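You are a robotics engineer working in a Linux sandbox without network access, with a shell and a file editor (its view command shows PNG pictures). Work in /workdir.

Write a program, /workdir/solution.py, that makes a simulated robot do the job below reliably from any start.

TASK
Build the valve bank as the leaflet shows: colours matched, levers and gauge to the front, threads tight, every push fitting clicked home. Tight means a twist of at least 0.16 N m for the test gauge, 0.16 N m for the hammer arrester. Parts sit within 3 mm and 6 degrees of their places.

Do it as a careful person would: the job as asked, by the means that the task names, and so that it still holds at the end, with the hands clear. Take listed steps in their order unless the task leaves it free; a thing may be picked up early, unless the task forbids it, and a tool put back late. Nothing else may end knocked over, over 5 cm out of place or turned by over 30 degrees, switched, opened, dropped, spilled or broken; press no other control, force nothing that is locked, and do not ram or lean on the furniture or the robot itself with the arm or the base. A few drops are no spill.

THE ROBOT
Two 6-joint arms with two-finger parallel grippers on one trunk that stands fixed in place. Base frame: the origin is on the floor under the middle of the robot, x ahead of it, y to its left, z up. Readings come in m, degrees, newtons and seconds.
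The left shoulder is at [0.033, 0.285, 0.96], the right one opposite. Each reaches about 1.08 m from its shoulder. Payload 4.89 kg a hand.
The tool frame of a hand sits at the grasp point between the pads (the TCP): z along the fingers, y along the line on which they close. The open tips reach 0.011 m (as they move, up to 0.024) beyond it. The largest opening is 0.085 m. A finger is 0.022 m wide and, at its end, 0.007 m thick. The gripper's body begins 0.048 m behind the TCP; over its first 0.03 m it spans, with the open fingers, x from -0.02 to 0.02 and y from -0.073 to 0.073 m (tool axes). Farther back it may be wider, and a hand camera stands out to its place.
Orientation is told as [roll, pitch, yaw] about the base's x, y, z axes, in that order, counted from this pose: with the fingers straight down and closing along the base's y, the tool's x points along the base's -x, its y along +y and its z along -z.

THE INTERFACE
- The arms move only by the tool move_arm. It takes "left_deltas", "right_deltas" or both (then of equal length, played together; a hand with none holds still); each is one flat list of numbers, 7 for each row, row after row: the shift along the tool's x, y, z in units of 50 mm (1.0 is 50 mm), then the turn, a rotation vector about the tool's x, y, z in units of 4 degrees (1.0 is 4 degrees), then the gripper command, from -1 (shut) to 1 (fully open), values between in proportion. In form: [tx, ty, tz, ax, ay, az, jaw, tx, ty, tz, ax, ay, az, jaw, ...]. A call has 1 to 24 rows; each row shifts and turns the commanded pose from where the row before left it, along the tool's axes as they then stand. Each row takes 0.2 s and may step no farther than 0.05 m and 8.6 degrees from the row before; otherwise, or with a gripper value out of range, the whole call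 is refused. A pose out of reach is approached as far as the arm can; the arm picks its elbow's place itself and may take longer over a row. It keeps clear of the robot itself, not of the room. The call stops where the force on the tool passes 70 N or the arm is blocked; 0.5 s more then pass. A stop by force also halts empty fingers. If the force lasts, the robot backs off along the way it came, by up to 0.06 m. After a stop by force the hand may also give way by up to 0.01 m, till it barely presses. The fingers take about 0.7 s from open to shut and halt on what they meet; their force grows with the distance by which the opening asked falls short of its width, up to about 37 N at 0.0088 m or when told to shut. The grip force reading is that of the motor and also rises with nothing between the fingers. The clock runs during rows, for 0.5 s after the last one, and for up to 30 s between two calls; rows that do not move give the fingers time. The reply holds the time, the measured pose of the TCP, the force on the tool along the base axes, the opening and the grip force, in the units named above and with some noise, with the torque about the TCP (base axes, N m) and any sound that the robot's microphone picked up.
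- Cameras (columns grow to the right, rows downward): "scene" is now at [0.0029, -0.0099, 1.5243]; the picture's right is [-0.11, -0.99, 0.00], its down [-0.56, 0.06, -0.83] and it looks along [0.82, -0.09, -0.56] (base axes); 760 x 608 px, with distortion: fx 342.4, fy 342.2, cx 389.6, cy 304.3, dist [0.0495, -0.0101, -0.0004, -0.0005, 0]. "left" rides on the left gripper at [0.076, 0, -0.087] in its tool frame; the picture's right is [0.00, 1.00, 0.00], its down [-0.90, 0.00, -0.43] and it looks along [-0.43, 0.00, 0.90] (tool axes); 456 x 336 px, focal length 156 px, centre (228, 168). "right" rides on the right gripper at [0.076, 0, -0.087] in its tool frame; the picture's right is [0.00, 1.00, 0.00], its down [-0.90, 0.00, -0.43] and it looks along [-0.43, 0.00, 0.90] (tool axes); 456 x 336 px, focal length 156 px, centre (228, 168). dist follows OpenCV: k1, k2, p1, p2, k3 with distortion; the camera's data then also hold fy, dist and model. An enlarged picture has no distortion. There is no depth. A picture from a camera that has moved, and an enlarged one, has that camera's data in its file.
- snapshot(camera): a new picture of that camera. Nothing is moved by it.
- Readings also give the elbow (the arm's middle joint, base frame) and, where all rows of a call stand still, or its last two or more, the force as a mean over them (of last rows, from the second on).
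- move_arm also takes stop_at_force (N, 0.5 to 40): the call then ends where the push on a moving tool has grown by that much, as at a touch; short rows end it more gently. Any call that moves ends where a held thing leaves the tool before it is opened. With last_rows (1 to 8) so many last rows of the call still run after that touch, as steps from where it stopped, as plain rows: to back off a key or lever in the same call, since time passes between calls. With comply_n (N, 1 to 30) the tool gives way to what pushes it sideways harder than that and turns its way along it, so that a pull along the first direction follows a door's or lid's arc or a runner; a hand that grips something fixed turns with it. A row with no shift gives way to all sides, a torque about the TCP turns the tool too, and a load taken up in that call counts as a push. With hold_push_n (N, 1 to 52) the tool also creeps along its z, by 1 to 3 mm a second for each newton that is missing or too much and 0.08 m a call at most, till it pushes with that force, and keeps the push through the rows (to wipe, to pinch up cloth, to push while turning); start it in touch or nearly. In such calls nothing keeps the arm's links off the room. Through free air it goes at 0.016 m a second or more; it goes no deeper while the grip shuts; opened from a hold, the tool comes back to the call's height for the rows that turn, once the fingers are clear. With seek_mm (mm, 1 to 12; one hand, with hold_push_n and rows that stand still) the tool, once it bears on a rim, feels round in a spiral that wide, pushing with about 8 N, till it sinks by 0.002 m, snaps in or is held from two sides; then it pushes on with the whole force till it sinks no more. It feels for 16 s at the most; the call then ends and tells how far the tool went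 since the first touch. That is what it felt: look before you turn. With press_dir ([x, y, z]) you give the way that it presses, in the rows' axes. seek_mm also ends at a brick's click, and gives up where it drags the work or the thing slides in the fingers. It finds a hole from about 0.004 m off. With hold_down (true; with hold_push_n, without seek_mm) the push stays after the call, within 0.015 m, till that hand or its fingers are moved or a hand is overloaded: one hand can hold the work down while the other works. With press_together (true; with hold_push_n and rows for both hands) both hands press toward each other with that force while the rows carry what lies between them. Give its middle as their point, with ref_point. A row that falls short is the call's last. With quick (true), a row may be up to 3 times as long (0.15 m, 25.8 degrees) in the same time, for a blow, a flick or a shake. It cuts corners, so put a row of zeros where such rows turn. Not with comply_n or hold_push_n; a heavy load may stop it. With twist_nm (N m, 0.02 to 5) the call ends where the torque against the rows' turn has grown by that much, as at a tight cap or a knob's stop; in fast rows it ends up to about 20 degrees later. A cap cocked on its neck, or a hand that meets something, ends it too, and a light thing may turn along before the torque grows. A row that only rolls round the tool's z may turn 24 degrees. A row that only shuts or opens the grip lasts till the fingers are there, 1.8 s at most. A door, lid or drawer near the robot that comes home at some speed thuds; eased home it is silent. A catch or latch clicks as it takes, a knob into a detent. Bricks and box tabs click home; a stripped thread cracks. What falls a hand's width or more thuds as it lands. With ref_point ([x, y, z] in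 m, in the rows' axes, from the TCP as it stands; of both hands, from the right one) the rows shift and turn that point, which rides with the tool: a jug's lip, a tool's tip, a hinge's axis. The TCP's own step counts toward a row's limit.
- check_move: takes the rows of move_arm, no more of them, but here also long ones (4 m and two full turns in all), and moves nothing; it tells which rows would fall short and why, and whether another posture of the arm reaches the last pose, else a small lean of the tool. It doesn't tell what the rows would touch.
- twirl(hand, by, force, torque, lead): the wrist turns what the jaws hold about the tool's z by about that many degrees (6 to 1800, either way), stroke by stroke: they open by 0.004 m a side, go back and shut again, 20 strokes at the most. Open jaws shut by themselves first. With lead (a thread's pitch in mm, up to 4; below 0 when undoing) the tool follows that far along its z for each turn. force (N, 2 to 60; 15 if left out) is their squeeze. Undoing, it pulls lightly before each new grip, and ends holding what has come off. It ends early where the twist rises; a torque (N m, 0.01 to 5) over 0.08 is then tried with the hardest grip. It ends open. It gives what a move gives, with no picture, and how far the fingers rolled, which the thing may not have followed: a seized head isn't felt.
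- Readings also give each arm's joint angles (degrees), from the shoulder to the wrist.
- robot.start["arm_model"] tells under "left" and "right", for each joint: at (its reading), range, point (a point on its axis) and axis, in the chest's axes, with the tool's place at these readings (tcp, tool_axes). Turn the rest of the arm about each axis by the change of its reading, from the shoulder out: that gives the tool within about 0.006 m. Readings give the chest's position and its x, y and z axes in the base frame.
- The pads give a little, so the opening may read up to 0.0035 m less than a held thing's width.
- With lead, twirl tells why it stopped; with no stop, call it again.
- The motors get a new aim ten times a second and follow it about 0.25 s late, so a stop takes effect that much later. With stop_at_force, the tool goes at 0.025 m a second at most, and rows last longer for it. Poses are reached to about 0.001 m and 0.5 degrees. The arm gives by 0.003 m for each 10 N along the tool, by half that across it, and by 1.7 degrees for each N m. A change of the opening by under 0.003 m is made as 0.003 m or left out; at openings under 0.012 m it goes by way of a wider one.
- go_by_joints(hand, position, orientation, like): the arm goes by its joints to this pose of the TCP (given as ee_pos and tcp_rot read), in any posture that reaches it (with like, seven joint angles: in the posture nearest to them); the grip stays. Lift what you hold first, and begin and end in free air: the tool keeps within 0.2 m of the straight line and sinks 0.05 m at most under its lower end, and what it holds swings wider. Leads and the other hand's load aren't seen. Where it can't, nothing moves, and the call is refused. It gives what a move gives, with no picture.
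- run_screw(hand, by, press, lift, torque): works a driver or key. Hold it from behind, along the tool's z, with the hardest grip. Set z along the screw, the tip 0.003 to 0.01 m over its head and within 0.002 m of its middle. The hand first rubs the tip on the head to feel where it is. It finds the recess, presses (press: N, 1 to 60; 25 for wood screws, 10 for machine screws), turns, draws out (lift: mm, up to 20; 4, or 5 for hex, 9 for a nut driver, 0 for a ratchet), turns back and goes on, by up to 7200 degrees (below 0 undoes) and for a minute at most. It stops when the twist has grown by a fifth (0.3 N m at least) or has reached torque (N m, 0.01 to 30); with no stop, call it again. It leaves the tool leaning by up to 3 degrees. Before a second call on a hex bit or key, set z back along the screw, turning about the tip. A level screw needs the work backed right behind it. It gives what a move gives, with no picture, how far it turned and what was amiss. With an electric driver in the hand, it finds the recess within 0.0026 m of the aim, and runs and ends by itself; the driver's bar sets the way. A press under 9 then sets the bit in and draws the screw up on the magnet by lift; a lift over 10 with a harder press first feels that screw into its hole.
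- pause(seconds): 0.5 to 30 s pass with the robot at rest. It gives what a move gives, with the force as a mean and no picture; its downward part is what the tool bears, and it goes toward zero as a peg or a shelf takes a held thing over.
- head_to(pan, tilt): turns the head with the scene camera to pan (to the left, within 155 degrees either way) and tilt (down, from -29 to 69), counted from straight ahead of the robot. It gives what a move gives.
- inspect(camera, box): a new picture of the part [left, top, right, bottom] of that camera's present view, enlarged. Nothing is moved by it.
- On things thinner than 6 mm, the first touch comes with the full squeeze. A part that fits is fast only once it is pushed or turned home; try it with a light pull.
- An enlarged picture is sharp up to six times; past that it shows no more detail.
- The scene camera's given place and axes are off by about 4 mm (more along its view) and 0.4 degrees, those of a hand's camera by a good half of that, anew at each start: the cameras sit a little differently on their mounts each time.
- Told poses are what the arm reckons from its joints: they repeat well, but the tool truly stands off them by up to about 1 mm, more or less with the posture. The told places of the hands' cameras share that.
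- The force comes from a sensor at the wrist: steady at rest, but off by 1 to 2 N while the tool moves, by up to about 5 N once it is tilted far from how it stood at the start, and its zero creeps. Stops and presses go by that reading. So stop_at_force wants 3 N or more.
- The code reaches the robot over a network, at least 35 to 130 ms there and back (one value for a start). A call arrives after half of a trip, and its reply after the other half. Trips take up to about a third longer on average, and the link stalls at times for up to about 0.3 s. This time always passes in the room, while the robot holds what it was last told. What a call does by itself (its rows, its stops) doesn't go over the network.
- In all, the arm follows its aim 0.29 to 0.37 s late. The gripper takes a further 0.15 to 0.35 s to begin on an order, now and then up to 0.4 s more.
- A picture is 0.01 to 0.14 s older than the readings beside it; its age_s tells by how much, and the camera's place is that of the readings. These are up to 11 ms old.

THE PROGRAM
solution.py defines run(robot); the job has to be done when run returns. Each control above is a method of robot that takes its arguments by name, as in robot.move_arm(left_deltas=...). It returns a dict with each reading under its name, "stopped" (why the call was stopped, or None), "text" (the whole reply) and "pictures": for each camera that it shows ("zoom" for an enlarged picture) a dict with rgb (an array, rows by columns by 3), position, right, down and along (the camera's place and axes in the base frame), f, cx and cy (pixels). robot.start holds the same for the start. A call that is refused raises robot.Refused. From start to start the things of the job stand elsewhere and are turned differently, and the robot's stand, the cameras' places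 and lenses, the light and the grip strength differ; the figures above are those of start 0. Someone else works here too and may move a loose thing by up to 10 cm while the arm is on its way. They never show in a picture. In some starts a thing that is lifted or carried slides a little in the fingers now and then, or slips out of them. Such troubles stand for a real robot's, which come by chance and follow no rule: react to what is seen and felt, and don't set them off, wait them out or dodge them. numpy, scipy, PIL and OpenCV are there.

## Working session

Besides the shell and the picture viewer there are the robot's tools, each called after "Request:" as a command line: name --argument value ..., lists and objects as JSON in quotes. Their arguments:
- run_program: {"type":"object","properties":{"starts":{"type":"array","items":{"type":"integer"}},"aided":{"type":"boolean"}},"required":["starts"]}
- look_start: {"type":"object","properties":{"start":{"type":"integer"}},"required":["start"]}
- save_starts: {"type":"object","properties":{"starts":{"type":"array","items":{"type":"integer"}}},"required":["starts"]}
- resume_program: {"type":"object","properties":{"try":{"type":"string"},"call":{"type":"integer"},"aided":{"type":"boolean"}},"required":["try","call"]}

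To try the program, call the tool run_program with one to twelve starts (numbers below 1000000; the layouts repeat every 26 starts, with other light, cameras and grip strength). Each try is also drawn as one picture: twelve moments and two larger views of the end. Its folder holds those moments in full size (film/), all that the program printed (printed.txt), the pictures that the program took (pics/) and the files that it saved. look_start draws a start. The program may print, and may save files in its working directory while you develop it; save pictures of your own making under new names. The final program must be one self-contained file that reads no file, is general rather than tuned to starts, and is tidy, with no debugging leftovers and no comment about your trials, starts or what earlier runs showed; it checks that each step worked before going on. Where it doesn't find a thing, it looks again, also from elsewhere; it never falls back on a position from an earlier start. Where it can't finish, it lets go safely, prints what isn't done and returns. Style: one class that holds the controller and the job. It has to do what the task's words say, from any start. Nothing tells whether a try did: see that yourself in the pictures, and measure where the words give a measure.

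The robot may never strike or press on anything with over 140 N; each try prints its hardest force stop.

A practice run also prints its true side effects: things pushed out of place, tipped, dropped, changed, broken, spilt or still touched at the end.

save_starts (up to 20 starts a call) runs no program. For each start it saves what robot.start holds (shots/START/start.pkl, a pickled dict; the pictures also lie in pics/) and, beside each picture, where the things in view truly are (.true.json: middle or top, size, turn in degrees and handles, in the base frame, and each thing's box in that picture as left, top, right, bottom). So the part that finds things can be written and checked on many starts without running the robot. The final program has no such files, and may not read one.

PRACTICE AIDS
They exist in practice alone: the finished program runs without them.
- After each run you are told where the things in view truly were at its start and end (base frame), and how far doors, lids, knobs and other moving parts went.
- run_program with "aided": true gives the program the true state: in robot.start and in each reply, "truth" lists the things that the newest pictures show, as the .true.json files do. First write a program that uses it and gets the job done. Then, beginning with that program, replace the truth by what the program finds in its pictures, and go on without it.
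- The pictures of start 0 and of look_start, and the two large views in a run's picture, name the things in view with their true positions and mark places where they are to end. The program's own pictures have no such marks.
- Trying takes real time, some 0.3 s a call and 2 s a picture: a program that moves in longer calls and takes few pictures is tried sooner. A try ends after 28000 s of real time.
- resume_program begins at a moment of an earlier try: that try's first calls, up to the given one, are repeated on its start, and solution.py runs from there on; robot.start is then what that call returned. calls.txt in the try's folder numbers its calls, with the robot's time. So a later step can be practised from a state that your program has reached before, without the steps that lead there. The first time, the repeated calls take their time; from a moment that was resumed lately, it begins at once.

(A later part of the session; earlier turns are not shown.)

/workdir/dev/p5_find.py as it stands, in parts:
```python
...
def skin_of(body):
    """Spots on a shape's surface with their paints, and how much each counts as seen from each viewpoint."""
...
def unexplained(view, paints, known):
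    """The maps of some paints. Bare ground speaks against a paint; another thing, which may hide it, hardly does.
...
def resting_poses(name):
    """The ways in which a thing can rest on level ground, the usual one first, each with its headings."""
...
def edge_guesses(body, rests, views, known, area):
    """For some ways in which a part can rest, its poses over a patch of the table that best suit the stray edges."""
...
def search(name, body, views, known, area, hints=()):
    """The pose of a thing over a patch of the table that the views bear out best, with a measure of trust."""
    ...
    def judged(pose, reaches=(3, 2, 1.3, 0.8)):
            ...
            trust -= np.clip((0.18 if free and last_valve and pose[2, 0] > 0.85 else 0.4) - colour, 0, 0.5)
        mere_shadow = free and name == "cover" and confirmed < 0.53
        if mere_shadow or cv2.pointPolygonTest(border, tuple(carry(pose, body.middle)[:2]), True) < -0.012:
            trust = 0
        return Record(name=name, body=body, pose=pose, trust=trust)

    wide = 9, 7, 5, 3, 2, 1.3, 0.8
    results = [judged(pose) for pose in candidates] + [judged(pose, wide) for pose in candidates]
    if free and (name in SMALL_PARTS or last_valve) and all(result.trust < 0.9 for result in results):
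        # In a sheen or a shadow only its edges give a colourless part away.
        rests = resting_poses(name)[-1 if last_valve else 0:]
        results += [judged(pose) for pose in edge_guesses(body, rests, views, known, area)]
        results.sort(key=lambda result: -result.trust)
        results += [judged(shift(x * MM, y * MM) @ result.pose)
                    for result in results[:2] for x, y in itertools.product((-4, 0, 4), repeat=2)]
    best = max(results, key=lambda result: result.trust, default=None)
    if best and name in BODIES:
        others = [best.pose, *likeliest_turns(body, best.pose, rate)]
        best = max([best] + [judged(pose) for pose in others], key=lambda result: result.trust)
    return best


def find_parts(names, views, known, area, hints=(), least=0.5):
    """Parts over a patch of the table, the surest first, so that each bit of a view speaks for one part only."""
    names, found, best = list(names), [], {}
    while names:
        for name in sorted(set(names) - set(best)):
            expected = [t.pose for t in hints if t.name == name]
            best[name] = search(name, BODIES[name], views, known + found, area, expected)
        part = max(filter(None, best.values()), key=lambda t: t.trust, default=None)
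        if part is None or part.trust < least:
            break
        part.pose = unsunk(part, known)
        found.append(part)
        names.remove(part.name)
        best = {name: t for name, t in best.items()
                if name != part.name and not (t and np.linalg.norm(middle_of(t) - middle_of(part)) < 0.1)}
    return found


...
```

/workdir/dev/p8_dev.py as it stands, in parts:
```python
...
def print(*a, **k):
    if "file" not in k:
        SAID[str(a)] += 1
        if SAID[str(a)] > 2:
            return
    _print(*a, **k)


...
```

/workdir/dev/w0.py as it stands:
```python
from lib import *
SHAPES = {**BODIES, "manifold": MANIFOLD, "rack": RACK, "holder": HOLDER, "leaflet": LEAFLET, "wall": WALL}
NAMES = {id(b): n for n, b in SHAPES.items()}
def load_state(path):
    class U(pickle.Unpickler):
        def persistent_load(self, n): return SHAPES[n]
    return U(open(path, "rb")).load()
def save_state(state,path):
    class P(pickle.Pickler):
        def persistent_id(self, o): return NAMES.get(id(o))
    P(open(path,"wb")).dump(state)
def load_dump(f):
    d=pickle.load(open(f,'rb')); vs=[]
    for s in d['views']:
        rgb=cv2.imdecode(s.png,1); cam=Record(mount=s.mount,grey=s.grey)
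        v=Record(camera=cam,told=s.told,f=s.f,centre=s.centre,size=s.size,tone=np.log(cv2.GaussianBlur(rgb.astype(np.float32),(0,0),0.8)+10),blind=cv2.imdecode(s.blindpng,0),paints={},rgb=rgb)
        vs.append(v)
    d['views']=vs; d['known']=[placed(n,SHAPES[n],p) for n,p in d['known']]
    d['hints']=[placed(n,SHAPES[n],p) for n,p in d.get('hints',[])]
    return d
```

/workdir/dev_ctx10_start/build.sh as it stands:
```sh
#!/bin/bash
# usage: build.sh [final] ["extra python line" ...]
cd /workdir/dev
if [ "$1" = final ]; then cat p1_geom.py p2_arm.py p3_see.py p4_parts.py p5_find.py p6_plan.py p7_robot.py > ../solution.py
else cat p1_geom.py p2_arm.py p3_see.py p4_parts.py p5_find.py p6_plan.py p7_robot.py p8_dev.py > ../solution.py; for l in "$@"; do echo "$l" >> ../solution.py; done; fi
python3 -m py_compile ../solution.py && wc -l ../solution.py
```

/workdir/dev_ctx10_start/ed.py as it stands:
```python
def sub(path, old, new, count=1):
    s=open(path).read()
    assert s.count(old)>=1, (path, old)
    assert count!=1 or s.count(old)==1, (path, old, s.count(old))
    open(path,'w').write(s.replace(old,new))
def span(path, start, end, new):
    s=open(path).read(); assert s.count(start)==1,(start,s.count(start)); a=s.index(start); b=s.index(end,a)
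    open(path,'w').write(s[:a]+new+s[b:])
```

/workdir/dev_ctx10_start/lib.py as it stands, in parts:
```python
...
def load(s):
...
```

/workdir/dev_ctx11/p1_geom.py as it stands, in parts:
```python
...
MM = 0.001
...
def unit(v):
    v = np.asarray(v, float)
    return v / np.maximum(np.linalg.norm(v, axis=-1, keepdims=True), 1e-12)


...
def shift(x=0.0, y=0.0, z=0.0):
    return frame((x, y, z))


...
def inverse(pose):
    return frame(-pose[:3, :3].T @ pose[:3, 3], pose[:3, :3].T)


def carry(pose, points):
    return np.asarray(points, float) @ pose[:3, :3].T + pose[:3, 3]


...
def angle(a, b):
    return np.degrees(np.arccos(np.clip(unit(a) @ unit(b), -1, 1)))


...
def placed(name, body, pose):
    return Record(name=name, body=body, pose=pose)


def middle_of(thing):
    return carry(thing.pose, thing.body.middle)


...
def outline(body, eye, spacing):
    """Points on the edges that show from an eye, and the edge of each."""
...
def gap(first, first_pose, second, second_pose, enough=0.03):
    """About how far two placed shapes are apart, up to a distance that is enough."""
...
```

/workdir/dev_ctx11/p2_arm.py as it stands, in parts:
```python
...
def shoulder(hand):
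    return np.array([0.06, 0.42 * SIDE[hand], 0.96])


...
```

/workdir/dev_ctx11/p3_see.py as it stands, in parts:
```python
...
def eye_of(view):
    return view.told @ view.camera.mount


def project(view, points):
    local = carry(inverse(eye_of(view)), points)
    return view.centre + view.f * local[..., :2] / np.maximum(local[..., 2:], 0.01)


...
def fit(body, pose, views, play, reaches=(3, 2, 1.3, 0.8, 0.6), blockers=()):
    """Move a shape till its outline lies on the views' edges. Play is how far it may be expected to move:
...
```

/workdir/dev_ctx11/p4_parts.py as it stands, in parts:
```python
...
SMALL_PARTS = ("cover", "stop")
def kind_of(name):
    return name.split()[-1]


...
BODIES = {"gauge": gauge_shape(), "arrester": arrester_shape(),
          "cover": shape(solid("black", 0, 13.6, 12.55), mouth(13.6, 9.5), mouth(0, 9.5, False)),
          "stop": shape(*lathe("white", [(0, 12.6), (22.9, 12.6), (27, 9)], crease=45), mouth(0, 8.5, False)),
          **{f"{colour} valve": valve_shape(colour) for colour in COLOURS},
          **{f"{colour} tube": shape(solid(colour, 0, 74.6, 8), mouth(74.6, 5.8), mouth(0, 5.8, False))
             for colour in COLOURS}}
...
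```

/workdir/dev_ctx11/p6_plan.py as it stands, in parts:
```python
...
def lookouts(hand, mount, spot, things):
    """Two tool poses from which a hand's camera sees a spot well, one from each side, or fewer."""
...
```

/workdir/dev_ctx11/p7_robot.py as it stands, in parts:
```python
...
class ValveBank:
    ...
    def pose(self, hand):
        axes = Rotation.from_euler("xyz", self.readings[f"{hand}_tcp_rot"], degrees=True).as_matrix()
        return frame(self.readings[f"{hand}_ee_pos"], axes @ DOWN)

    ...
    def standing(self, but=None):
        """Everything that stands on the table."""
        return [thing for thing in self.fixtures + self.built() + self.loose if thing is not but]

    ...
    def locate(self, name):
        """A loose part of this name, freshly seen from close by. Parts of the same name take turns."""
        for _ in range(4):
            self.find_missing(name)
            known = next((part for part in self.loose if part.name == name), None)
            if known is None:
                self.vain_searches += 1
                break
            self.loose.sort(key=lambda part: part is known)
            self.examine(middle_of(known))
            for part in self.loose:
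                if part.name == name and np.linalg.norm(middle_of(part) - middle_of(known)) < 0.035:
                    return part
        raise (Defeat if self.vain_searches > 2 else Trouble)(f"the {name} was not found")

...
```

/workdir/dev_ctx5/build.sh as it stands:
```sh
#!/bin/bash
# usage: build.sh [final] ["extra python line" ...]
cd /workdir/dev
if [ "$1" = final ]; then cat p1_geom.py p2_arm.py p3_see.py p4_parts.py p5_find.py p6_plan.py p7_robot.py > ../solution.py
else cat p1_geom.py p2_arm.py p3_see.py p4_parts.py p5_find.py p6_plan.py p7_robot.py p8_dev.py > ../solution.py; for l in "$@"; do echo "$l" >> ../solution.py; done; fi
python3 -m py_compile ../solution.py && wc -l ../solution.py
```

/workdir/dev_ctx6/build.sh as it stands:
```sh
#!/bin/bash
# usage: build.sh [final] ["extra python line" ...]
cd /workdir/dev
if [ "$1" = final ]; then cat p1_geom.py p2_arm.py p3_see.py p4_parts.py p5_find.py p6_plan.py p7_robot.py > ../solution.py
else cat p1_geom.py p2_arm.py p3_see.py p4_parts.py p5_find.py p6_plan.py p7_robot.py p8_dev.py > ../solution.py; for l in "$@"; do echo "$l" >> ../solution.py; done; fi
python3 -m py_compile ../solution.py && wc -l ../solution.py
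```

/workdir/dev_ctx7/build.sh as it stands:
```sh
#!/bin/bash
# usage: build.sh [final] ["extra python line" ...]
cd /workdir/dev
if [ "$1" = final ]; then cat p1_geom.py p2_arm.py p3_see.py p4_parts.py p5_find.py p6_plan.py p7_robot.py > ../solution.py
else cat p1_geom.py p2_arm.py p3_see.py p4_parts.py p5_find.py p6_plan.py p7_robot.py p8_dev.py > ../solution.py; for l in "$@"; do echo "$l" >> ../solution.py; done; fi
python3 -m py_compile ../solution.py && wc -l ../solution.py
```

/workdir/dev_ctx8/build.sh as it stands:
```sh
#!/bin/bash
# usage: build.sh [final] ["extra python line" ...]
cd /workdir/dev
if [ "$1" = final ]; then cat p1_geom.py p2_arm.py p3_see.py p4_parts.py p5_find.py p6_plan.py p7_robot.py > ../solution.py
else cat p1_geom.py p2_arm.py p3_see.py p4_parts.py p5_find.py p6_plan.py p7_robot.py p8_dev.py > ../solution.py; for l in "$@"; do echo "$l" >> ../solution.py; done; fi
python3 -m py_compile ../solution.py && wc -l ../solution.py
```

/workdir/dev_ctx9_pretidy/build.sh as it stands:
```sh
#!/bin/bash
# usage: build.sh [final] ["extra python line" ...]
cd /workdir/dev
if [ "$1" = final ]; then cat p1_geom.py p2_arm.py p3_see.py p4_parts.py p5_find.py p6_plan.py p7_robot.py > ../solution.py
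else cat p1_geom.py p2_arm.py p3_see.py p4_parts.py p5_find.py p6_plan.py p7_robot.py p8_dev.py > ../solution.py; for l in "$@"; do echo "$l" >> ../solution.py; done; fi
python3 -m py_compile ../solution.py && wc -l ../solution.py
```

View /workdir/pics/m.png

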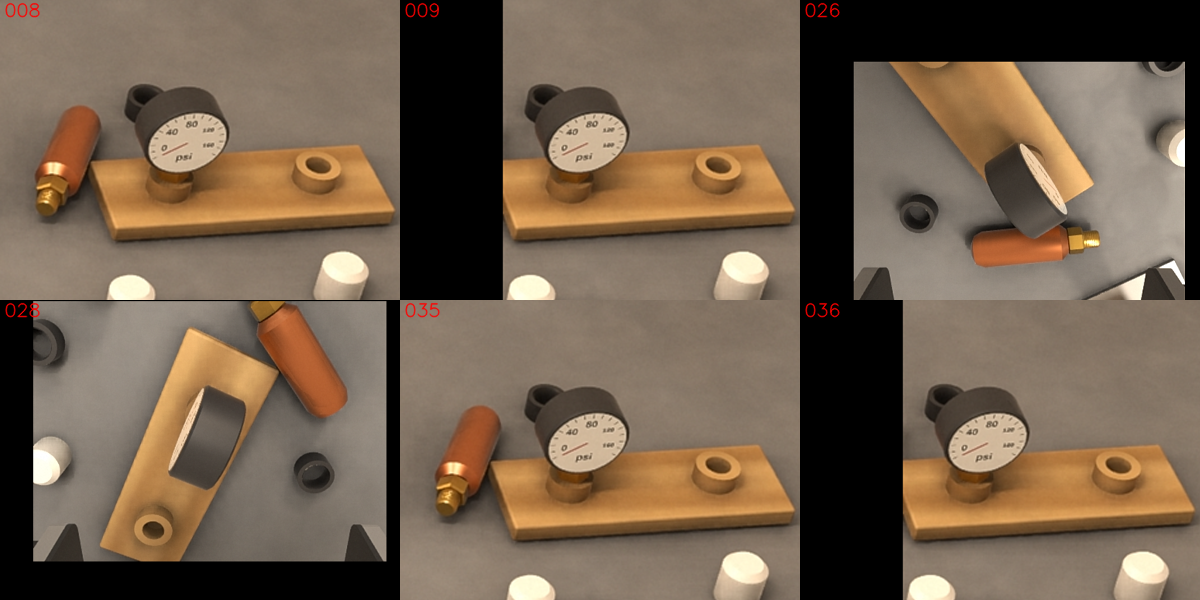

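```bash
cd /workdir/dev && ./build.sh 'ONLY="gauge"'
```

```text
2422 ../solution.py
```

Request:
run_program --starts '[213]'

```text
start 213: the program ran to its end; ended at 50 s after 19 calls; force stops 0; side effects: none; picture: runs/056_start213/film.png
truly, at the start (base frame, m): collet cover middle [0.718, -0.315, 0.747], turned 50.0 degrees; collet cover middle [0.727, 0.088, 0.747], turned -103.0 degrees; collet cover middle [0.91, -0.306, 0.747], turned 83.0 degrees; collet cover middle [0.666, -0.134, 0.747], turned -40.0 degrees; red handled valve middle [0.846, 0.359, 0.782], turned -102.0 degrees; red line tube middle [0.803, 0.47, 0.791], turned -102.0 degrees; end stop middle [0.896, -0.094, 0.753], turned -163.0 degrees; blue handled valve middle [0.664, 0.404, 0.755], turned 175.0 degrees; blue line tube middle [0.941, 0.441, 0.791], turned -102.0 degrees; end stop middle [0.747, -0.384, 0.753], turned 160.0 degrees; green handled valve middle [0.915, 0.345, 0.782], turned -102.0 degrees; green line tube middle [0.735, 0.484, 0.791], turned -102.0 degrees; end stop middle [0.68, -0.208, 0.753], turned -67.0 degrees; yellow handled valve middle [0.778, 0.373, 0.782], turned -102.0 degrees; yellow line tube middle [0.872, 0.456, 0.791], turned -102.0 degrees; end stop middle [0.73, -0.26, 0.753], turned 108.0 degrees
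truly, at the end (base frame, m): collet cover middle [0.718, -0.315, 0.747], turned 50.0 degrees; collet cover middle [0.727, 0.088, 0.747], turned -103.0 degrees; collet cover middle [0.91, -0.306, 0.747], turned 83.0 degrees; collet cover middle [0.666, -0.134, 0.747], turned -40.0 degrees; red handled valve middle [0.846, 0.359, 0.782], turned -102.0 degrees; red line tube middle [0.803, 0.47, 0.791], turned -102.0 degrees; end stop middle [0.896, -0.094, 0.753], turned -163.0 degrees; blue handled valve middle [0.664, 0.404, 0.755], turned 175.0 degrees; blue line tube middle [0.941, 0.441, 0.791], turned -102.0 degrees; end stop middle [0.747, -0.384, 0.753], turned 160.0 degrees; green handled valve middle [0.915, 0.345, 0.782], turned -102.0 degrees; green line tube middle [0.735, 0.484, 0.791], turned -102.0 degrees; end stop middle [0.68, -0.208, 0.753], turned -67.0 degrees; yellow handled valve middle [0.778, 0.373, 0.782], turned -102.0 degrees; yellow line tube middle [0.872, 0.456, 0.791], turned -102.0 degrees; end stop middle [0.73, -0.26, 0.753], turned 108.0 degrees
calls 19 clock 50.1 real 60
```

```bash
cd /workdir/dev && ./build.sh 'ONLY="arrester"' '_ex, _n = ValveBank.examine, [0]
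def _limited(self, *a):
    _n[0] += 1
    if _n[0] > 5: raise Defeat("enough")
    return _ex(self, *a)
ValveBank.examine = _limited'
```

```text
2428 ../solution.py
```

Request:
resume_program --try "055_start213" --call 1

```text
start 213: the program crashed; ended at 3 s after 0 calls; force stops 0; side effects: none; picture: runs/057_start213/film.png
truly, at the start (base frame, m): collet cover middle [0.718, -0.315, 0.747], turned 50.0 degrees; collet cover middle [0.727, 0.088, 0.747], turned -103.0 degrees; collet cover middle [0.91, -0.306, 0.747], turned 83.0 degrees; collet cover middle [0.666, -0.134, 0.747], turned -40.0 degrees; red handled valve middle [0.846, 0.359, 0.782], turned -102.0 degrees; red line tube middle [0.803, 0.47, 0.791], turned -102.0 degrees; end stop middle [0.896, -0.094, 0.753], turned -163.0 degrees; blue handled valve middle [0.664, 0.404, 0.755], turned 175.0 degrees; blue line tube middle [0.941, 0.441, 0.791], turned -102.0 degrees; end stop middle [0.747, -0.384, 0.753], turned 160.0 degrees; green handled valve middle [0.915, 0.345, 0.782], turned -102.0 degrees; green line tube middle [0.735, 0.484, 0.791], turned -102.0 degrees; end stop middle [0.68, -0.208, 0.753], turned -67.0 degrees; yellow handled valve middle [0.778, 0.373, 0.782], turned -102.0 degrees; yellow line tube middle [0.872, 0.456, 0.791], turned -102.0 degrees; end stop middle [0.73, -0.26, 0.753], turned 108.0 degrees
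truly, at the end (base frame, m): collet cover middle [0.718, -0.315, 0.747], turned 50.0 degrees; collet cover middle [0.727, 0.088, 0.747], turned -103.0 degrees; collet cover middle [0.91, -0.306, 0.747], turned 83.0 degrees; collet cover middle [0.666, -0.134, 0.747], turned -40.0 degrees; red handled valve middle [0.846, 0.359, 0.782], turned -102.0 degrees; red line tube middle [0.803, 0.47, 0.791], turned -102.0 degrees; end stop middle [0.896, -0.094, 0.753], turned -163.0 degrees; blue handled valve middle [0.664, 0.404, 0.755], turned 175.0 degrees; blue line tube middle [0.941, 0.441, 0.791], turned -102.0 degrees; end stop middle [0.747, -0.384, 0.753], turned 160.0 degrees; green handled valve middle [0.915, 0.345, 0.782], turned -102.0 degrees; green line tube middle [0.735, 0.484, 0.791], turned -102.0 degrees; end stop middle [0.68, -0.208, 0.753], turned -67.0 degrees; yellow handled valve middle [0.778, 0.373, 0.782], turned -102.0 degrees; yellow line tube middle [0.872, 0.456, 0.791], turned -102.0 degrees; end stop middle [0.73, -0.26, 0.753], turned 108.0 degrees
Traceback (most recent call last):
  File "solution.py", line 2413, in run
    B = ValveBank(Tap(robot))
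  File "solution.py", line 1442, in __init__
    self.cameras[hand].place = inverse(self.pose(hand)) @ told_pose(self.cameras[hand].wide)
                                                                    ~~~~~~~~~~~~^^^^^^
KeyError: 'left'

Traceback (most recent call last):
  File "solution.py", line 2421, in run
    print(f"calls {B.robot.n} clock {B.readings['clock']} real {time.time() - t0:.0f}")
                   ^^^^^^^
AttributeError: 'NoneType' object has no attribute 'robot'
```

Request:
run_program --starts '[213]'

```text
start 213: the program ran to its end; ended at 120 s after 47 calls; force stops 0; side effects: none; picture: runs/058_start213/film.png
truly, at the start (base frame, m): collet cover middle [0.718, -0.315, 0.747], turned 50.0 degrees; collet cover middle [0.727, 0.088, 0.747], turned -103.0 degrees; collet cover middle [0.91, -0.306, 0.747], turned 83.0 degrees; collet cover middle [0.666, -0.134, 0.747], turned -40.0 degrees; red handled valve middle [0.846, 0.359, 0.782], turned -102.0 degrees; red line tube middle [0.803, 0.47, 0.791], turned -102.0 degrees; end stop middle [0.896, -0.094, 0.753], turned -163.0 degrees; blue handled valve middle [0.664, 0.404, 0.755], turned 175.0 degrees; blue line tube middle [0.941, 0.441, 0.791], turned -102.0 degrees; end stop middle [0.747, -0.384, 0.753], turned 160.0 degrees; green handled valve middle [0.915, 0.345, 0.782], turned -102.0 degrees; green line tube middle [0.735, 0.484, 0.791], turned -102.0 degrees; end stop middle [0.68, -0.208, 0.753], turned -67.0 degrees; yellow handled valve middle [0.778, 0.373, 0.782], turned -102.0 degrees; yellow line tube middle [0.872, 0.456, 0.791], turned -102.0 degrees; end stop middle [0.73, -0.26, 0.753], turned 108.0 degrees
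truly, at the end (base frame, m): collet cover middle [0.718, -0.315, 0.747], turned 50.0 degrees; collet cover middle [0.727, 0.088, 0.747], turned -103.0 degrees; collet cover middle [0.91, -0.306, 0.747], turned 83.0 degrees; collet cover middle [0.666, -0.134, 0.747], turned -40.0 degrees; red handled valve middle [0.846, 0.359, 0.782], turned -102.0 degrees; red line tube middle [0.803, 0.47, 0.791], turned -102.0 degrees; end stop middle [0.896, -0.094, 0.753], turned -163.0 degrees; blue handled valve middle [0.664, 0.404, 0.755], turned 175.0 degrees; blue line tube middle [0.941, 0.441, 0.791], turned -102.0 degrees; end stop middle [0.747, -0.384, 0.753], turned 160.0 degrees; green handled valve middle [0.915, 0.345, 0.782], turned -102.0 degrees; green line tube middle [0.735, 0.484, 0.791], turned -102.0 degrees; end stop middle [0.68, -0.208, 0.753], turned -67.0 degrees; yellow handled valve middle [0.778, 0.373, 0.782], turned -102.0 degrees; yellow line tube middle [0.872, 0.456, 0.791], turned -102.0 degrees; end stop middle [0.73, -0.26, 0.753], turned 108.0 degrees
Giving up, as enough.
Not done: gauge, arrester, red valve, blue valve, green valve, yellow valve, red tube, blue tube, green tube, yellow tube, cover, cover, cover, cover, stop, stop, stop, stop.
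calls 47 clock 120.3 real 133
```

```bash
cd /workdir/dev && cut -c1-330 ../runs/058_start213/log.txt | head -30; ls ../runs/058_start213/dbg; sed -n '/^def edge_terms/,/^def calibrate_roughly/p' p3_see.py | head -90
```

```text
[  17   21.9]  calibrate [820.37  39.93 739.96] [0.81 0.8  0.8  0.83 0.86 0.88]
[  17   21.9]  calibrate [820.37  39.93 739.96] [0.8  0.78 0.78 0.8  0.82 0.85 0.72]
[  17   21.9]  found (10s of 18) [cover@[667, -134, 747]t0 tr1.58, cover@[728, 88, 747]t0 tr1.56, red valve@[847, 359, 782]t0 tr1.54, cover@[718, -315, 747]t0 tr1.52, yellow valve@[779, 373, 782]t0 tr1.51, blue tube@[943, 442, 791]t0 tr1.40, green tube@[736, 485, 791]t0 tr1.39, green valve@[916, 345, 782]t0 tr1.48, stop@[748, -3
[  19   47.8]  find_missing gauge arrester red valve blue valve green valve yellow valve red tube blue tube green tube yellow tube cover cover cover cover stop stop stop stop
[  19   47.8]  fetch gauge@[820, 202, 823]t0
[  19   47.8]    find_missing gauge
[  19   47.8]    examine [0.827, -0.302, 0.787]
[  23   60.4]      found (4s of 2) [arrester@[850, -243, 755]t92 tr1.26]
[  23   60.4]    find_missing gauge
[  30   69.4]      found (1s of 1) [gauge@[827, -302, 787]t0 tr1.06]
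[  30   69.4]      examine [0.827, -0.302, 0.787]
[  34   80.4]        found (4s of 2) [arrester@[850, -243, 754]t91 tr1.23]
[  34   80.4]      examine [0.88, -0.293, 0.76] 0.115
[  38   90.3]        found (4s of 3) [cover@[910, -306, 747]t0 tr1.41, arrester@[850, -243, 754]t91 tr1.25]
[  38   90.3]      examine [0.72, -0.293, 0.76] 0.115
[  42  101.0]        found (7s of 5) [cover@[718, -314, 747]t0 tr1.42, stop@[747, -384, 754]t0 tr1.12, stop@[730, -260, 754]t1 tr1.12, stop@[680, -207, 754]t1 tr1.01]
[  42  101.0]      examine [0.88, -0.46, 0.76] 0.115
[  46  114.9]        found (1s of 1) []
0017_find.jpg
0017_find.pkl
0023_find.jpg
0023_find.pkl
0030_find.jpg
0030_find.pkl
0034_find.jpg
0034_find.pkl
0038_find.jpg
0038_find.pkl
0042_find.jpg
0042_find.pkl
0046_find.jpg
0046_find.pkl
def edge_terms(body, pose, view, reach, blockers=()):
    """How a placed shape's outline misses the edges of a view, looking as far as reach (m) from it."""
    eye = eye_of(view)
    spacing = max(1.5 * MM, body.half.max() / 50)
    points, edge = outline(body, carry(inverse(pose), eye[:3, 3]), spacing)
    points, tangents = carry(pose, points), unit(body.b - body.a)[edge] @ pose[:3, :3].T
    depth, spots = (points - eye[:3, 3]) @ eye[:3, 2], project(view, points)
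    seen = (depth > 0.03) & ((spots > 3) & (spots < view.size - 4)).all(1)
    seen[seen] = view.blind[tuple(spots[seen, ::-1].round().astype(int).T)] == 0
    for thing in blockers:
        inward = inverse(thing.pose)
        seen[seen] = ~hides(thing.body, carry(inward, points[seen]), carry(inward, eye[:3, 3]))
    if seen.sum() < 8:
        return None
    points, tangents, depth, spots = points[seen], tangents[seen], depth[seen], spots[seen]
    along = project(view, points + tangents * 1e-4) - spots
    normals = unit(along[:, ::-1] * [-1, 1])
    scale = view.f / depth
    pixels = max(1.6, reach * np.median(scale))
    miss, contrast = nearest_edges(view, spots, normals, pixels)
    length = np.minimum(np.linalg.norm(along, axis=1) / 1e-4 / scale, 1)
    slope = np.column_stack([normals, -((spots - view.centre) / view.f * normals).sum(1)]) * scale[:, None]
    support = np.clip((contrast - 0.012) / 0.04, 0, 1) * np.maximum(0, 1 - (miss / pixels) ** 2) ** 2
    return Record(points=points, slope=slope @ eye[:3, :3].T, miss=miss, support=support, length=length,
                  weight=support * length / 3)


def moved(pose, step, pivot):
    """A pose after a small shift and turn about a pivot."""
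    return frame(pivot) @ nudge(step) @ frame(-pivot) @ pose


def fit(body, pose, views, play, reaches=(3, 2, 1.3, 0.8, 0.6), blockers=()):
    """Move a shape till its outline lies on the views' edges. Play is how far it may be expected to move:
    mm along and degrees about the base's axes. Gives the pose and the share of the outline that is confirmed."""
    stiffness = 1 / np.square(np.multiply(play, [MM] * 3 + [np.radians(1)] * 3))
    total, confirmed = np.zeros(6), 0.0
    for reach in reaches:
        pivot = carry(pose, body.middle)
        terms = [t for t in (edge_terms(body, pose, v, reach * MM, blockers) for v in views) if t]
        if not terms:
            return pose, 0.0
        rows = np.vstack([np.hstack([t.slope, np.cross(t.points - pivot, t.slope)]) for t in terms])
        weight, miss, length = (np.concatenate([getattr(t, k) for t in terms]) for k in ("weight", "miss", "length"))
        normal, pull = rows.T * weight @ rows + np.diag(stiffness), rows.T @ (weight * miss) - stiffness * total
        step = np.linalg.solve(normal, pull)
        pose, total, confirmed = moved(pose, step, pivot), total + step, 3 * weight.sum() / length.sum()
    return pose, confirmed


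def register(view, things, blockers):
    """Shift a view's camera till the outlines of some things lie on its edges. Gives that shift as a pose."""
    total = np.zeros(3)
    for reach in (2.5, 1.6, 1, 0.7, 0.6):
        terms = [edge_terms(t.body, t.pose, view, reach * MM, [b for b in things + blockers if b is not t])
                 for t in things]
        normal = np.eye(3) / MM ** 2 + sum(t.slope.T * t.weight @ t.slope for t in terms if t)
        step = np.linalg.solve(normal, -total / MM ** 2 - sum(t.slope.T @ (t.weight * t.miss) for t in terms if t))
        view.told, total = frame(step) @ view.told, total + step
    return frame(total)


def calibrate(body, pose, views, reaches):
    """Fit a shape that stands on the table together with the mounts of the cameras that see it.
    Gives its pose and, for each view, the share of its outline that is confirmed."""
    cameras = list({id(v.camera): v.camera for v in views}.values())
    plays = [[50, 50, 0.01, 0.002, 0.002, 5]] + [c.play for c in cameras]
    stiffness = 1 / np.square(np.multiply(plays, [MM] * 3 + [np.radians(1)] * 3)).ravel()
    for reach in reaches:
        total = np.concatenate([np.zeros(6)] + [[*c.mount[:3, 3], *np.radians(rotation_between(np.eye(4), c.mount))]
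                                                for c in cameras])
        normal, pull, confirmed = np.diag(stiffness), -stiffness * total, []
        for view in views:
            t, eye = edge_terms(body, pose, view, reach * MM), eye_of(view)
            if t:
                rows = np.zeros((len(t.miss), len(total)))
                first = 6 + 6 * [c is view.camera for c in cameras].index(True)
                rows[:, :6] = np.hstack([t.slope, np.cross(t.points - pose[:3, 3], t.slope)])
                rows[:, first:first + 6] = -np.hstack([t.slope @ eye[:3, :3],
                                                       np.cross(t.points - eye[:3, 3], t.slope) @ eye[:3, :3]])
                normal, pull = normal + rows.T * t.weight @ rows, pull + rows.T @ (t.weight * t.miss)
                confirmed.append(t.support.mean())
        steps = np.linalg.solve(normal, pull).reshape(-1, 6)
        pose = moved(pose, steps[0], pose[:3, 3])
        for camera, step in zip(cameras, steps[1:]):
            camera.mount = camera.mount @ nudge(step)
    return pose, confirmed


def calibrate_roughly(body, pose, views):
```

```bash
cd /workdir/dev && cat > w26.py <<'E'
from w0 import *
tiles=[]
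for f in ('0023','0034','0038'):
    d=load_dump(f'/workdir/runs/058_start213/dbg/{f}_find.pkl')
    body=BODIES['gauge']; views=d['views']; known=d['known']; skin=skin_of(body)
    hint=[t.pose for t in load_dump('/workdir/runs/058_start213/dbg/0023_find.pkl')['hints'] if t.name=='gauge'][0]
    b=search('gauge',body,views,known,d['area'],[t.pose for t in d['hints'] if t.name=='gauge'])
    maps=[unexplained(v,skin.paints,known) for v in views]
    rate=functools.partial(paint_scores,body,views=views,maps=maps)
    near=[t for t in known if gap(t.body,t.pose,body,hint,0.08)<0.08]
    q,c=fit(body,hint,views,[5,5,5,10,10,10],(3,2,1.3,0.8),near)
    print(f,'best',round(b.trust,2),middle_of(b),'hint fit',round(c,2),rate(q[None]),carry(q,body.middle),[(p,rate(q[None],worth=skin.layer==i)[0].round(2),np.mean([skin.counts[:,skin.layer==i].sum(1).mean()]).round(2)) for i,p in enumerate(skin.paints)],views[0].camera.grey)
    for v,m in zip(views,maps):
        p=carry(q,body.middle); u=project(v,p[None])[0]; z=carry(inverse(eye_of(v)),p)[2]; k=100/(v.f/z*0.045)
        M=np.float32([[k,0,100-k*u[0]],[0,k,100-k*u[1]]])
        t=cv2.warpAffine(v.rgb[...,::-1].copy(),M,(200,200),flags=cv2.INTER_CUBIC)
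        for w in project(v,carry(q,outline(body,carry(inverse(q),eye_of(v)[:3,3]),2*MM)[0])): cv2.circle(t,tuple((M@[*w,1]).round().astype(int)),0,(0,0,255),-1)
        g=cv2.warpAffine(np.uint8(np.clip(m[list(skin.paints).index('black')]*127+128,0,255)),M,(200,200))
        tiles.append(np.vstack([t,cv2.cvtColor(g,cv2.COLOR_GRAY2BGR)]))
cv2.imwrite('/workdir/pics/m.png',np.hstack(tiles))
E
./py w26.py | sed 's/np.str_//g; s/np.float64//g'
```

```text
0023 best 0.65 [ 0.8287 -0.2998  0.7897] hint fit 0.38 [0.2565] [ 0.8273 -0.3012  0.7886] [(('black'), (0.26), (0.55)), (('brass'), (-0.0), (0.26)), (('dial'), (-0.01), (0.19))] [5.1432 5.0764 4.9996]
0034 best 1.09 [ 0.8235 -0.3014  0.7894] hint fit 0.44 [0.2565] [ 0.827  -0.3004  0.7895] [(('black'), (0.26), (0.55)), (('brass'), (-0.0), (0.26)), (('dial'), (-0.01), (0.19))] [5.1432 5.0764 4.9996]
0038 best 0.39 [ 0.8253 -0.2072  0.7576] hint fit 0.18 [0.0948] [ 0.8264 -0.2997  0.7893] [(('black'), (0.1), (0.55)), (('brass'), (-0.01), (0.26)), (('dial'), (-0.0), (0.19))] [5.1432 5.0764 4.9996]
```

View /workdir/pics/m.png

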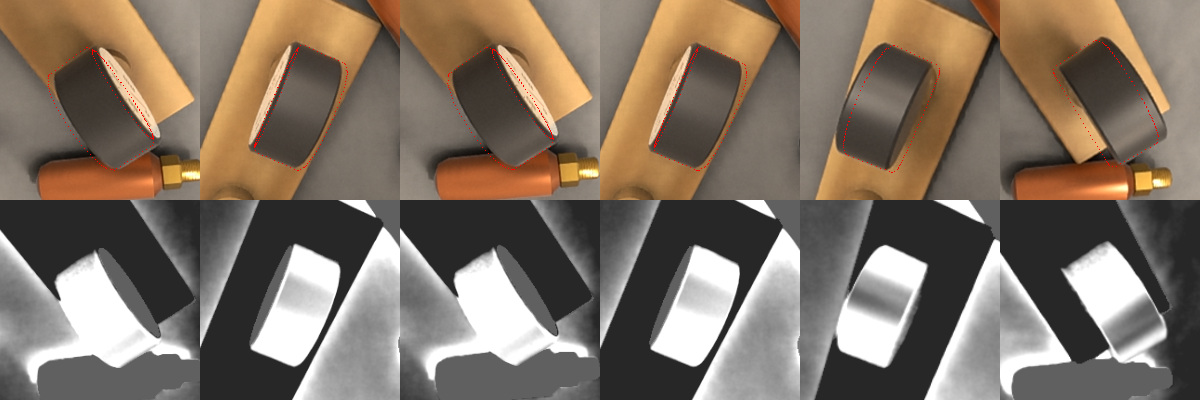

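```bash
cd /workdir/dev && sed -n '/^def lookouts/,/^def [a-k]/p' p6_plan.py | head -32; grep -n "look_round\|lookouts" p[1-8]*.py
```

```text
def lookouts(hand, mount, spot, things):
    """Two tool poses from which a hand's camera sees a spot well, one from each side, or fewer."""
    away, poses = unit((spot - shoulder(hand)) * [1, 1, 0]), []
    marks = spot + 0.012 * np.vstack([np.eye(3), -np.eye(3)[:2]])
    screens = [thing for thing in things if np.linalg.norm(middle_of(thing) - spot) > 5 * MM]
    for side in (-1, 1):
        options = []
        for tilt, distance, roll in itertools.product((0, 15, 30, 45), (0.11, 0.14, 0.18, 0.22), (60, 100, 25, 140)):
            z = away * np.sin(np.radians(tilt)) - Z * np.cos(np.radians(tilt))
            cost = tilt / 30 + distance * 12 + abs(roll - 70) / 50
            options.append((cost, rolled(hand, spot - distance * z, z, side * roll)))
        least, best = np.inf, None
        for cost, pose in sorted(options, key=lambda option: option[0]):
            cost += strain(hand, pose)
            if cost < least and room(hand, pose, FULL_OPENING, things, enough=0.02).min() >= 0.02:
                eye = (pose @ mount)[:3, 3]
                hidden = [hides(t.body, carry(inverse(t.pose), marks), carry(inverse(t.pose), eye)) for t in screens]
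                cost += 4 * np.any(hidden, axis=0).mean()
                if cost < least:
                    least, best = cost, pose
        poses += [best] * (best is not None)
    return poses


# ---------------------------------------------------------------- grasps, and chains of them from table to seat

def family(width, cost, heights, azimuths, tilts, depths=(0.016,), before=(np.eye(4),), aside=0):
p6_plan.py:102:def lookouts(hand, mount, spot, things):
p7_robot.py:249:    def look_round(self, spot, radius):
p7_robot.py:252:            poses, views = lookouts(hand, self.cameras[hand].place, spot, self.standing()), []
p7_robot.py:264:        views = self.look_round(spot, radius + 0.025)
p7_robot.py:564:            for view in self.look_round(middle_of(seat), 0.08) or ():
```

```bash
cd /workdir/dev && cat > e5.py <<'E'
from ed import *
span('p5_find.py','    if free and (name in SMALL_PARTS or last_valve) and all(','    best = max(results, key','''    if free and all(result.trust < 0.9 for result in results):
        if name in (*SMALL_PARTS, "gauge") or last_valve:
            # In a sheen or a shadow only its edges give a colourless part away.
            rests = resting_poses(name)[-1 if last_valve else 0:]
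            results += [judged(pose) for pose in edge_guesses(body, rests, views, known, area)]
        # An outline can catch on the wrong one of two close edges.
        results.sort(key=lambda result: -result.trust)
        results += [judged(shift(x * MM, y * MM) @ result.pose)
                    for result in results[:2] for x, y in itertools.product((-4, 0, 4), repeat=2)]
''')
sub('p5_find.py','''    names, found, best = list(names), [], {}
    while names:''','''    names, hints, found, best = list(names), list(hints), [], {}
    while names:''')
sub('p5_find.py','''        names.remove(part.name)
        best = {''','''        names.remove(part.name)
        hints += [t for t in best.values() if t and t is not part and t.trust > 0.9]
        best = {''')
sub('p6_plan.py','''def lookouts(hand, mount, spot, things):
    """Two tool poses from which a hand's camera sees a spot well, one from each side, or fewer."""
    away, poses = unit((spot - shoulder(hand)) * [1, 1, 0]), []
''','''def lookouts(hand, mount, spot, things, variant):
    """Two tool poses from which a hand's camera sees a spot well, one from each side, or fewer.
    Each variant prefers another slant."""
    away, poses = unit((spot - shoulder(hand)) * [1, 1, 0]), []
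    best_tilt, best_roll = ((0, 70), (30, 70), (15, 110))[variant % 3]
''')
sub('p6_plan.py','cost = tilt / 30 + distance * 12 + abs(roll - 70) / 50','cost = abs(tilt - best_tilt) / 30 + distance * 12 + abs(roll - best_roll) / 50')
sub('p7_robot.py','spot, self.standing()), []\n            if len(poses)','spot, self.standing(), self.vain_searches), []\n            if len(poses)')
sub('p7_robot.py','''middle_of(known)) < 0.035:
                    return part''','''middle_of(known)) < 0.035:
                    self.vain_searches = 0
                    return part''')
E
python3 e5.py && ./build.sh final && time ./py w6.py '/workdir/runs/058_start213/dbg/*_find.pkl' | cut -c1-420
```

```text
2076 ../solution.py
0023 [ 0.83 -0.3 ] was [('arrester', [850, -243, 755])] now [('arrester', [850, -243, 755], 92, 1.26), ('gauge', [823, -300, 790], 5, 1.07)] 18
0034 [ 0.83 -0.3 ] was [('arrester', [850, -243, 754])] now [('arrester', [850, -243, 754], 91, 1.23), ('gauge', [824, -301, 789], 4, 1.08)] 5
0038 [ 0.88 -0.29] was [('cover', [910, -306, 747]), ('arrester', [850, -243, 754])] now [('cover', [910, -306, 747], 0, 1.41), ('arrester', [850, -243, 754], 91, 1.25), ('gauge', [823, -299, 790], 11, 0.85)] 85
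0042 [ 0.72 -0.29] was [('cover', [718, -314, 747]), ('stop', [747, -384, 754]), ('stop', [730, -260, 754]), ('stop', [680, -207, 754])] now [('cover', [718, -314, 747], 0, 1.42), ('stop', [747, -384, 754], 0, 1.12), ('stop', [730, -260, 754], 1, 1.12), ('stop', [680, -207, 754], 1, 1.01)] 29
0046 [ 0.88 -0.46] was [] now [] 25
real	2m42.378s
user	2m26.454s
sys	0m12.169s
```

```bash
cd /workdir/dev && cat > w27.py <<'E'
from w0 import *
import glob
n=0; lows=[]; t0=time.time()
files=sorted(glob.glob('/workdir/runs/036_start*/dbg/*_find.pkl'))
for f in sorted(glob.glob('/workdir/runs/0[23][057]_start1[0-9][0-9]/dbg/00[0-9][0-9]_find.pkl')):
    if 'gauge' in pickle.load(open(f,'rb'))['names']: files.append(f)
for f in files[int(sys.argv[1])::2]:
    raw=pickle.load(open(f,'rb'))
    if len(raw['views'])<2 or len(raw['names'])>5: continue
    d=load_dump(f)
    out=find_parts(d['names'],d['views'],d['known'],d['area'],d['hints'],least=0.75)
    was=[placed(k,BODIES[k],p) for k,p in d['things']]
    n+=1
    def same(a,b): return a.name==b.name and np.linalg.norm(middle_of(a)-middle_of(b))<0.002 and (abs(a.pose[:3,2]@b.pose[:3,2]) if kind_of(a.name) in ('cover','tube') else a.pose[:3,2]@b.pose[:3,2])>0.95
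    lost=[a for a in was if not any(same(a,b) for b in out)]; new=[b for b in out if not any(same(a,b) for a in was)]
    lows+=[(round(float(x.trust),2),x.name,f[17:26]) for x in out]
    sh=lambda L:[(x.name,(middle_of(x)*1000).round().astype(int).tolist(),round(angle(x.pose[:3,2],Z)),round(float(getattr(x,'trust',0)),2)) for x in L]
    if lost or new: print(f[14:-9],'lost',sh(lost),'new',sh(new),flush=True)
print(n,round(time.time()-t0),sorted(lows)[:6],'gauge',sorted(x[0] for x in lows if x[1]=='gauge'))
E
(./py w27.py 0 > /tmp/a0.txt 2>&1 & ./py w27.py 1 > /tmp/a1.txt 2>&1; wait); cat /tmp/a0.txt /tmp/a1.txt | cut -c1-400
```

```text
036_start178/dbg/0029 lost [] new [('blue valve', [884, 415, 771], 90, 0.95)]
027_start109/dbg/0090 lost [] new [('gauge', [823, -300, 791], 8, 1.08)]
152 361 [(0.87, 'red tube', '_start178'), (0.94, 'yellow valve', '_start172'), (0.95, 'blue valve', '_start178'), (0.99, 'yellow tube', '_start178'), (1.0, 'blue tube', '_start178'), (1.02, 'green tube', '_start179')] gauge [1.04, 1.08, 1.16, 1.2, 1.21, 1.22, 1.23, 1.24, 1.24, 1.24, 1.25, 1.25, 1.26, 1.26, 1.26, 1.26, 1.27, 1.27, 1.3, 1.3, 1.3, 1.3, 1.32, 1.33, 1.34, 1.34, 1.34, 1.35]
148 346 [(0.89, 'yellow tube', '_start178'), (0.92, 'yellow valve', '_start176'), (0.96, 'gauge', '_start178'), (0.96, 'red valve', '_start173'), (0.96, 'red valve', '_start174'), (0.97, 'yellow valve', '_start179')] gauge [0.96, 1.08, 1.1, 1.13, 1.18, 1.2, 1.24, 1.25, 1.26, 1.26, 1.27, 1.28, 1.29, 1.29, 1.3, 1.3, 1.3, 1.3, 1.32, 1.34, 1.35, 1.36, 1.36]
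```

```bash
cd /workdir/dev && ./build.sh '_lo, _k = lookouts, itertools.count()
def lookouts(hand, mount, spot, things, variant): return _lo(hand, mount, spot, things, next(_k))'
```

```text
2429 ../solution.py
```

Request:
run_program --starts '[213]'

```text
start 213: the program ran to its end; ended at 1301 s after 719 calls; force stops 0; side effects: none; picture: runs/059_start213/film.png
truly, at the start (base frame, m): collet cover middle [0.718, -0.315, 0.747], turned 50.0 degrees; collet cover middle [0.727, 0.088, 0.747], turned -103.0 degrees; collet cover middle [0.91, -0.306, 0.747], turned 83.0 degrees; collet cover middle [0.666, -0.134, 0.747], turned -40.0 degrees; red handled valve middle [0.846, 0.359, 0.782], turned -102.0 degrees; red line tube middle [0.803, 0.47, 0.791], turned -102.0 degrees; end stop middle [0.896, -0.094, 0.753], turned -163.0 degrees; blue handled valve middle [0.664, 0.404, 0.755], turned 175.0 degrees; blue line tube middle [0.941, 0.441, 0.791], turned -102.0 degrees; end stop middle [0.747, -0.384, 0.753], turned 160.0 degrees; green handled valve middle [0.915, 0.345, 0.782], turned -102.0 degrees; green line tube middle [0.735, 0.484, 0.791], turned -102.0 degrees; end stop middle [0.68, -0.208, 0.753], turned -67.0 degrees; yellow handled valve middle [0.778, 0.373, 0.782], turned -102.0 degrees; yellow line tube middle [0.872, 0.456, 0.791], turned -102.0 degrees; end stop middle [0.73, -0.26, 0.753], turned 108.0 degrees
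truly, at the end (base frame, m): collet cover middle [0.82, 0.01, 0.857], turned 104.0 degrees; collet cover middle [0.82, 0.07, 0.857], turned -124.0 degrees; collet cover middle [0.82, -0.05, 0.857], turned 116.0 degrees; collet cover middle [0.82, 0.129, 0.857], turned -41.0 degrees; red handled valve middle [0.815, 0.13, 0.822], turned -90.0 degrees; red line tube middle [0.82, 0.13, 0.87], turned -126.0 degrees; end stop middle [0.82, 0.07, 0.903], turned 176.0 degrees; blue handled valve middle [0.815, 0.07, 0.822], turned -90.0 degrees; blue line tube middle [0.82, 0.07, 0.87], turned -123.0 degrees; end stop middle [0.82, 0.13, 0.903], turned -162.0 degrees; green handled valve middle [0.815, 0.01, 0.822], turned -90.0 degrees; green line tube middle [0.82, 0.01, 0.87], turned -132.0 degrees; end stop middle [0.82, 0.01, 0.903], turned -52.0 degrees; yellow handled valve middle [0.815, -0.05, 0.822], turned -90.0 degrees; yellow line tube middle [0.82, -0.05, 0.87], turned -138.0 degrees; end stop middle [0.82, -0.05, 0.903], turned 119.0 degrees
Trying again, as the green tube slipped out of the fingers.
The valve bank is built.
calls 719 clock 1301.3 real 1276
```

```bash
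cd /workdir; grep -o "found (.*" runs/059_start213/log.txt | tail -n +2 | grep -o "[a-z ]*@[^ ]* [^ ]* [^ ]* tr[0-9.]*\|\[\]$" | sed 's/@.*tr/ /' | tr '\n' ';' | cut -c1-900; echo; cd dev && ./build.sh final && cd .. && awk 'length>120' solution.py | wc -l; grep -n -i "dev only\|pickle\|open(" solution.py | head; cp solution.py dev/solution_060.py; md5sum solution.py; rm -rf /workdir/dev_ctx12; mkdir /workdir/dev_ctx12 && cp dev/p[1-8]_*.py /workdir/dev_ctx12/; python3 dev/ends.py 055 204:0.09 205:-0.06 206:-0.01 207:-0.01:0.87 208:-0.01 209:-0.01 210:0.09 211:-0.11 212:-0.11 214:-0.06 215:-0.06; df -h /workdir | tail -1
```

```text
arrester 1.24; gauge 1.07;gauge 1.20;arrester 1.28;red valve 0.99;green valve 1.30;yellow valve 1.13;blue valve 1.26;red tube 1.10;blue tube 1.13;green tube 1.14;yellow tube 1.18;green tube 1.34;green tube 1.16;green tube 1.15;cover 1.37;cover 1.43;cover 1.45; stop 1.11;cover 1.41;stop 1.15;stop 1.07;stop 1.07;stop 1.19;

2076 ../solution.py
0
ad507163c1256e75704f9c33779409d2  solution.py
/dev/vda        252G   13G   69G  16% /
```

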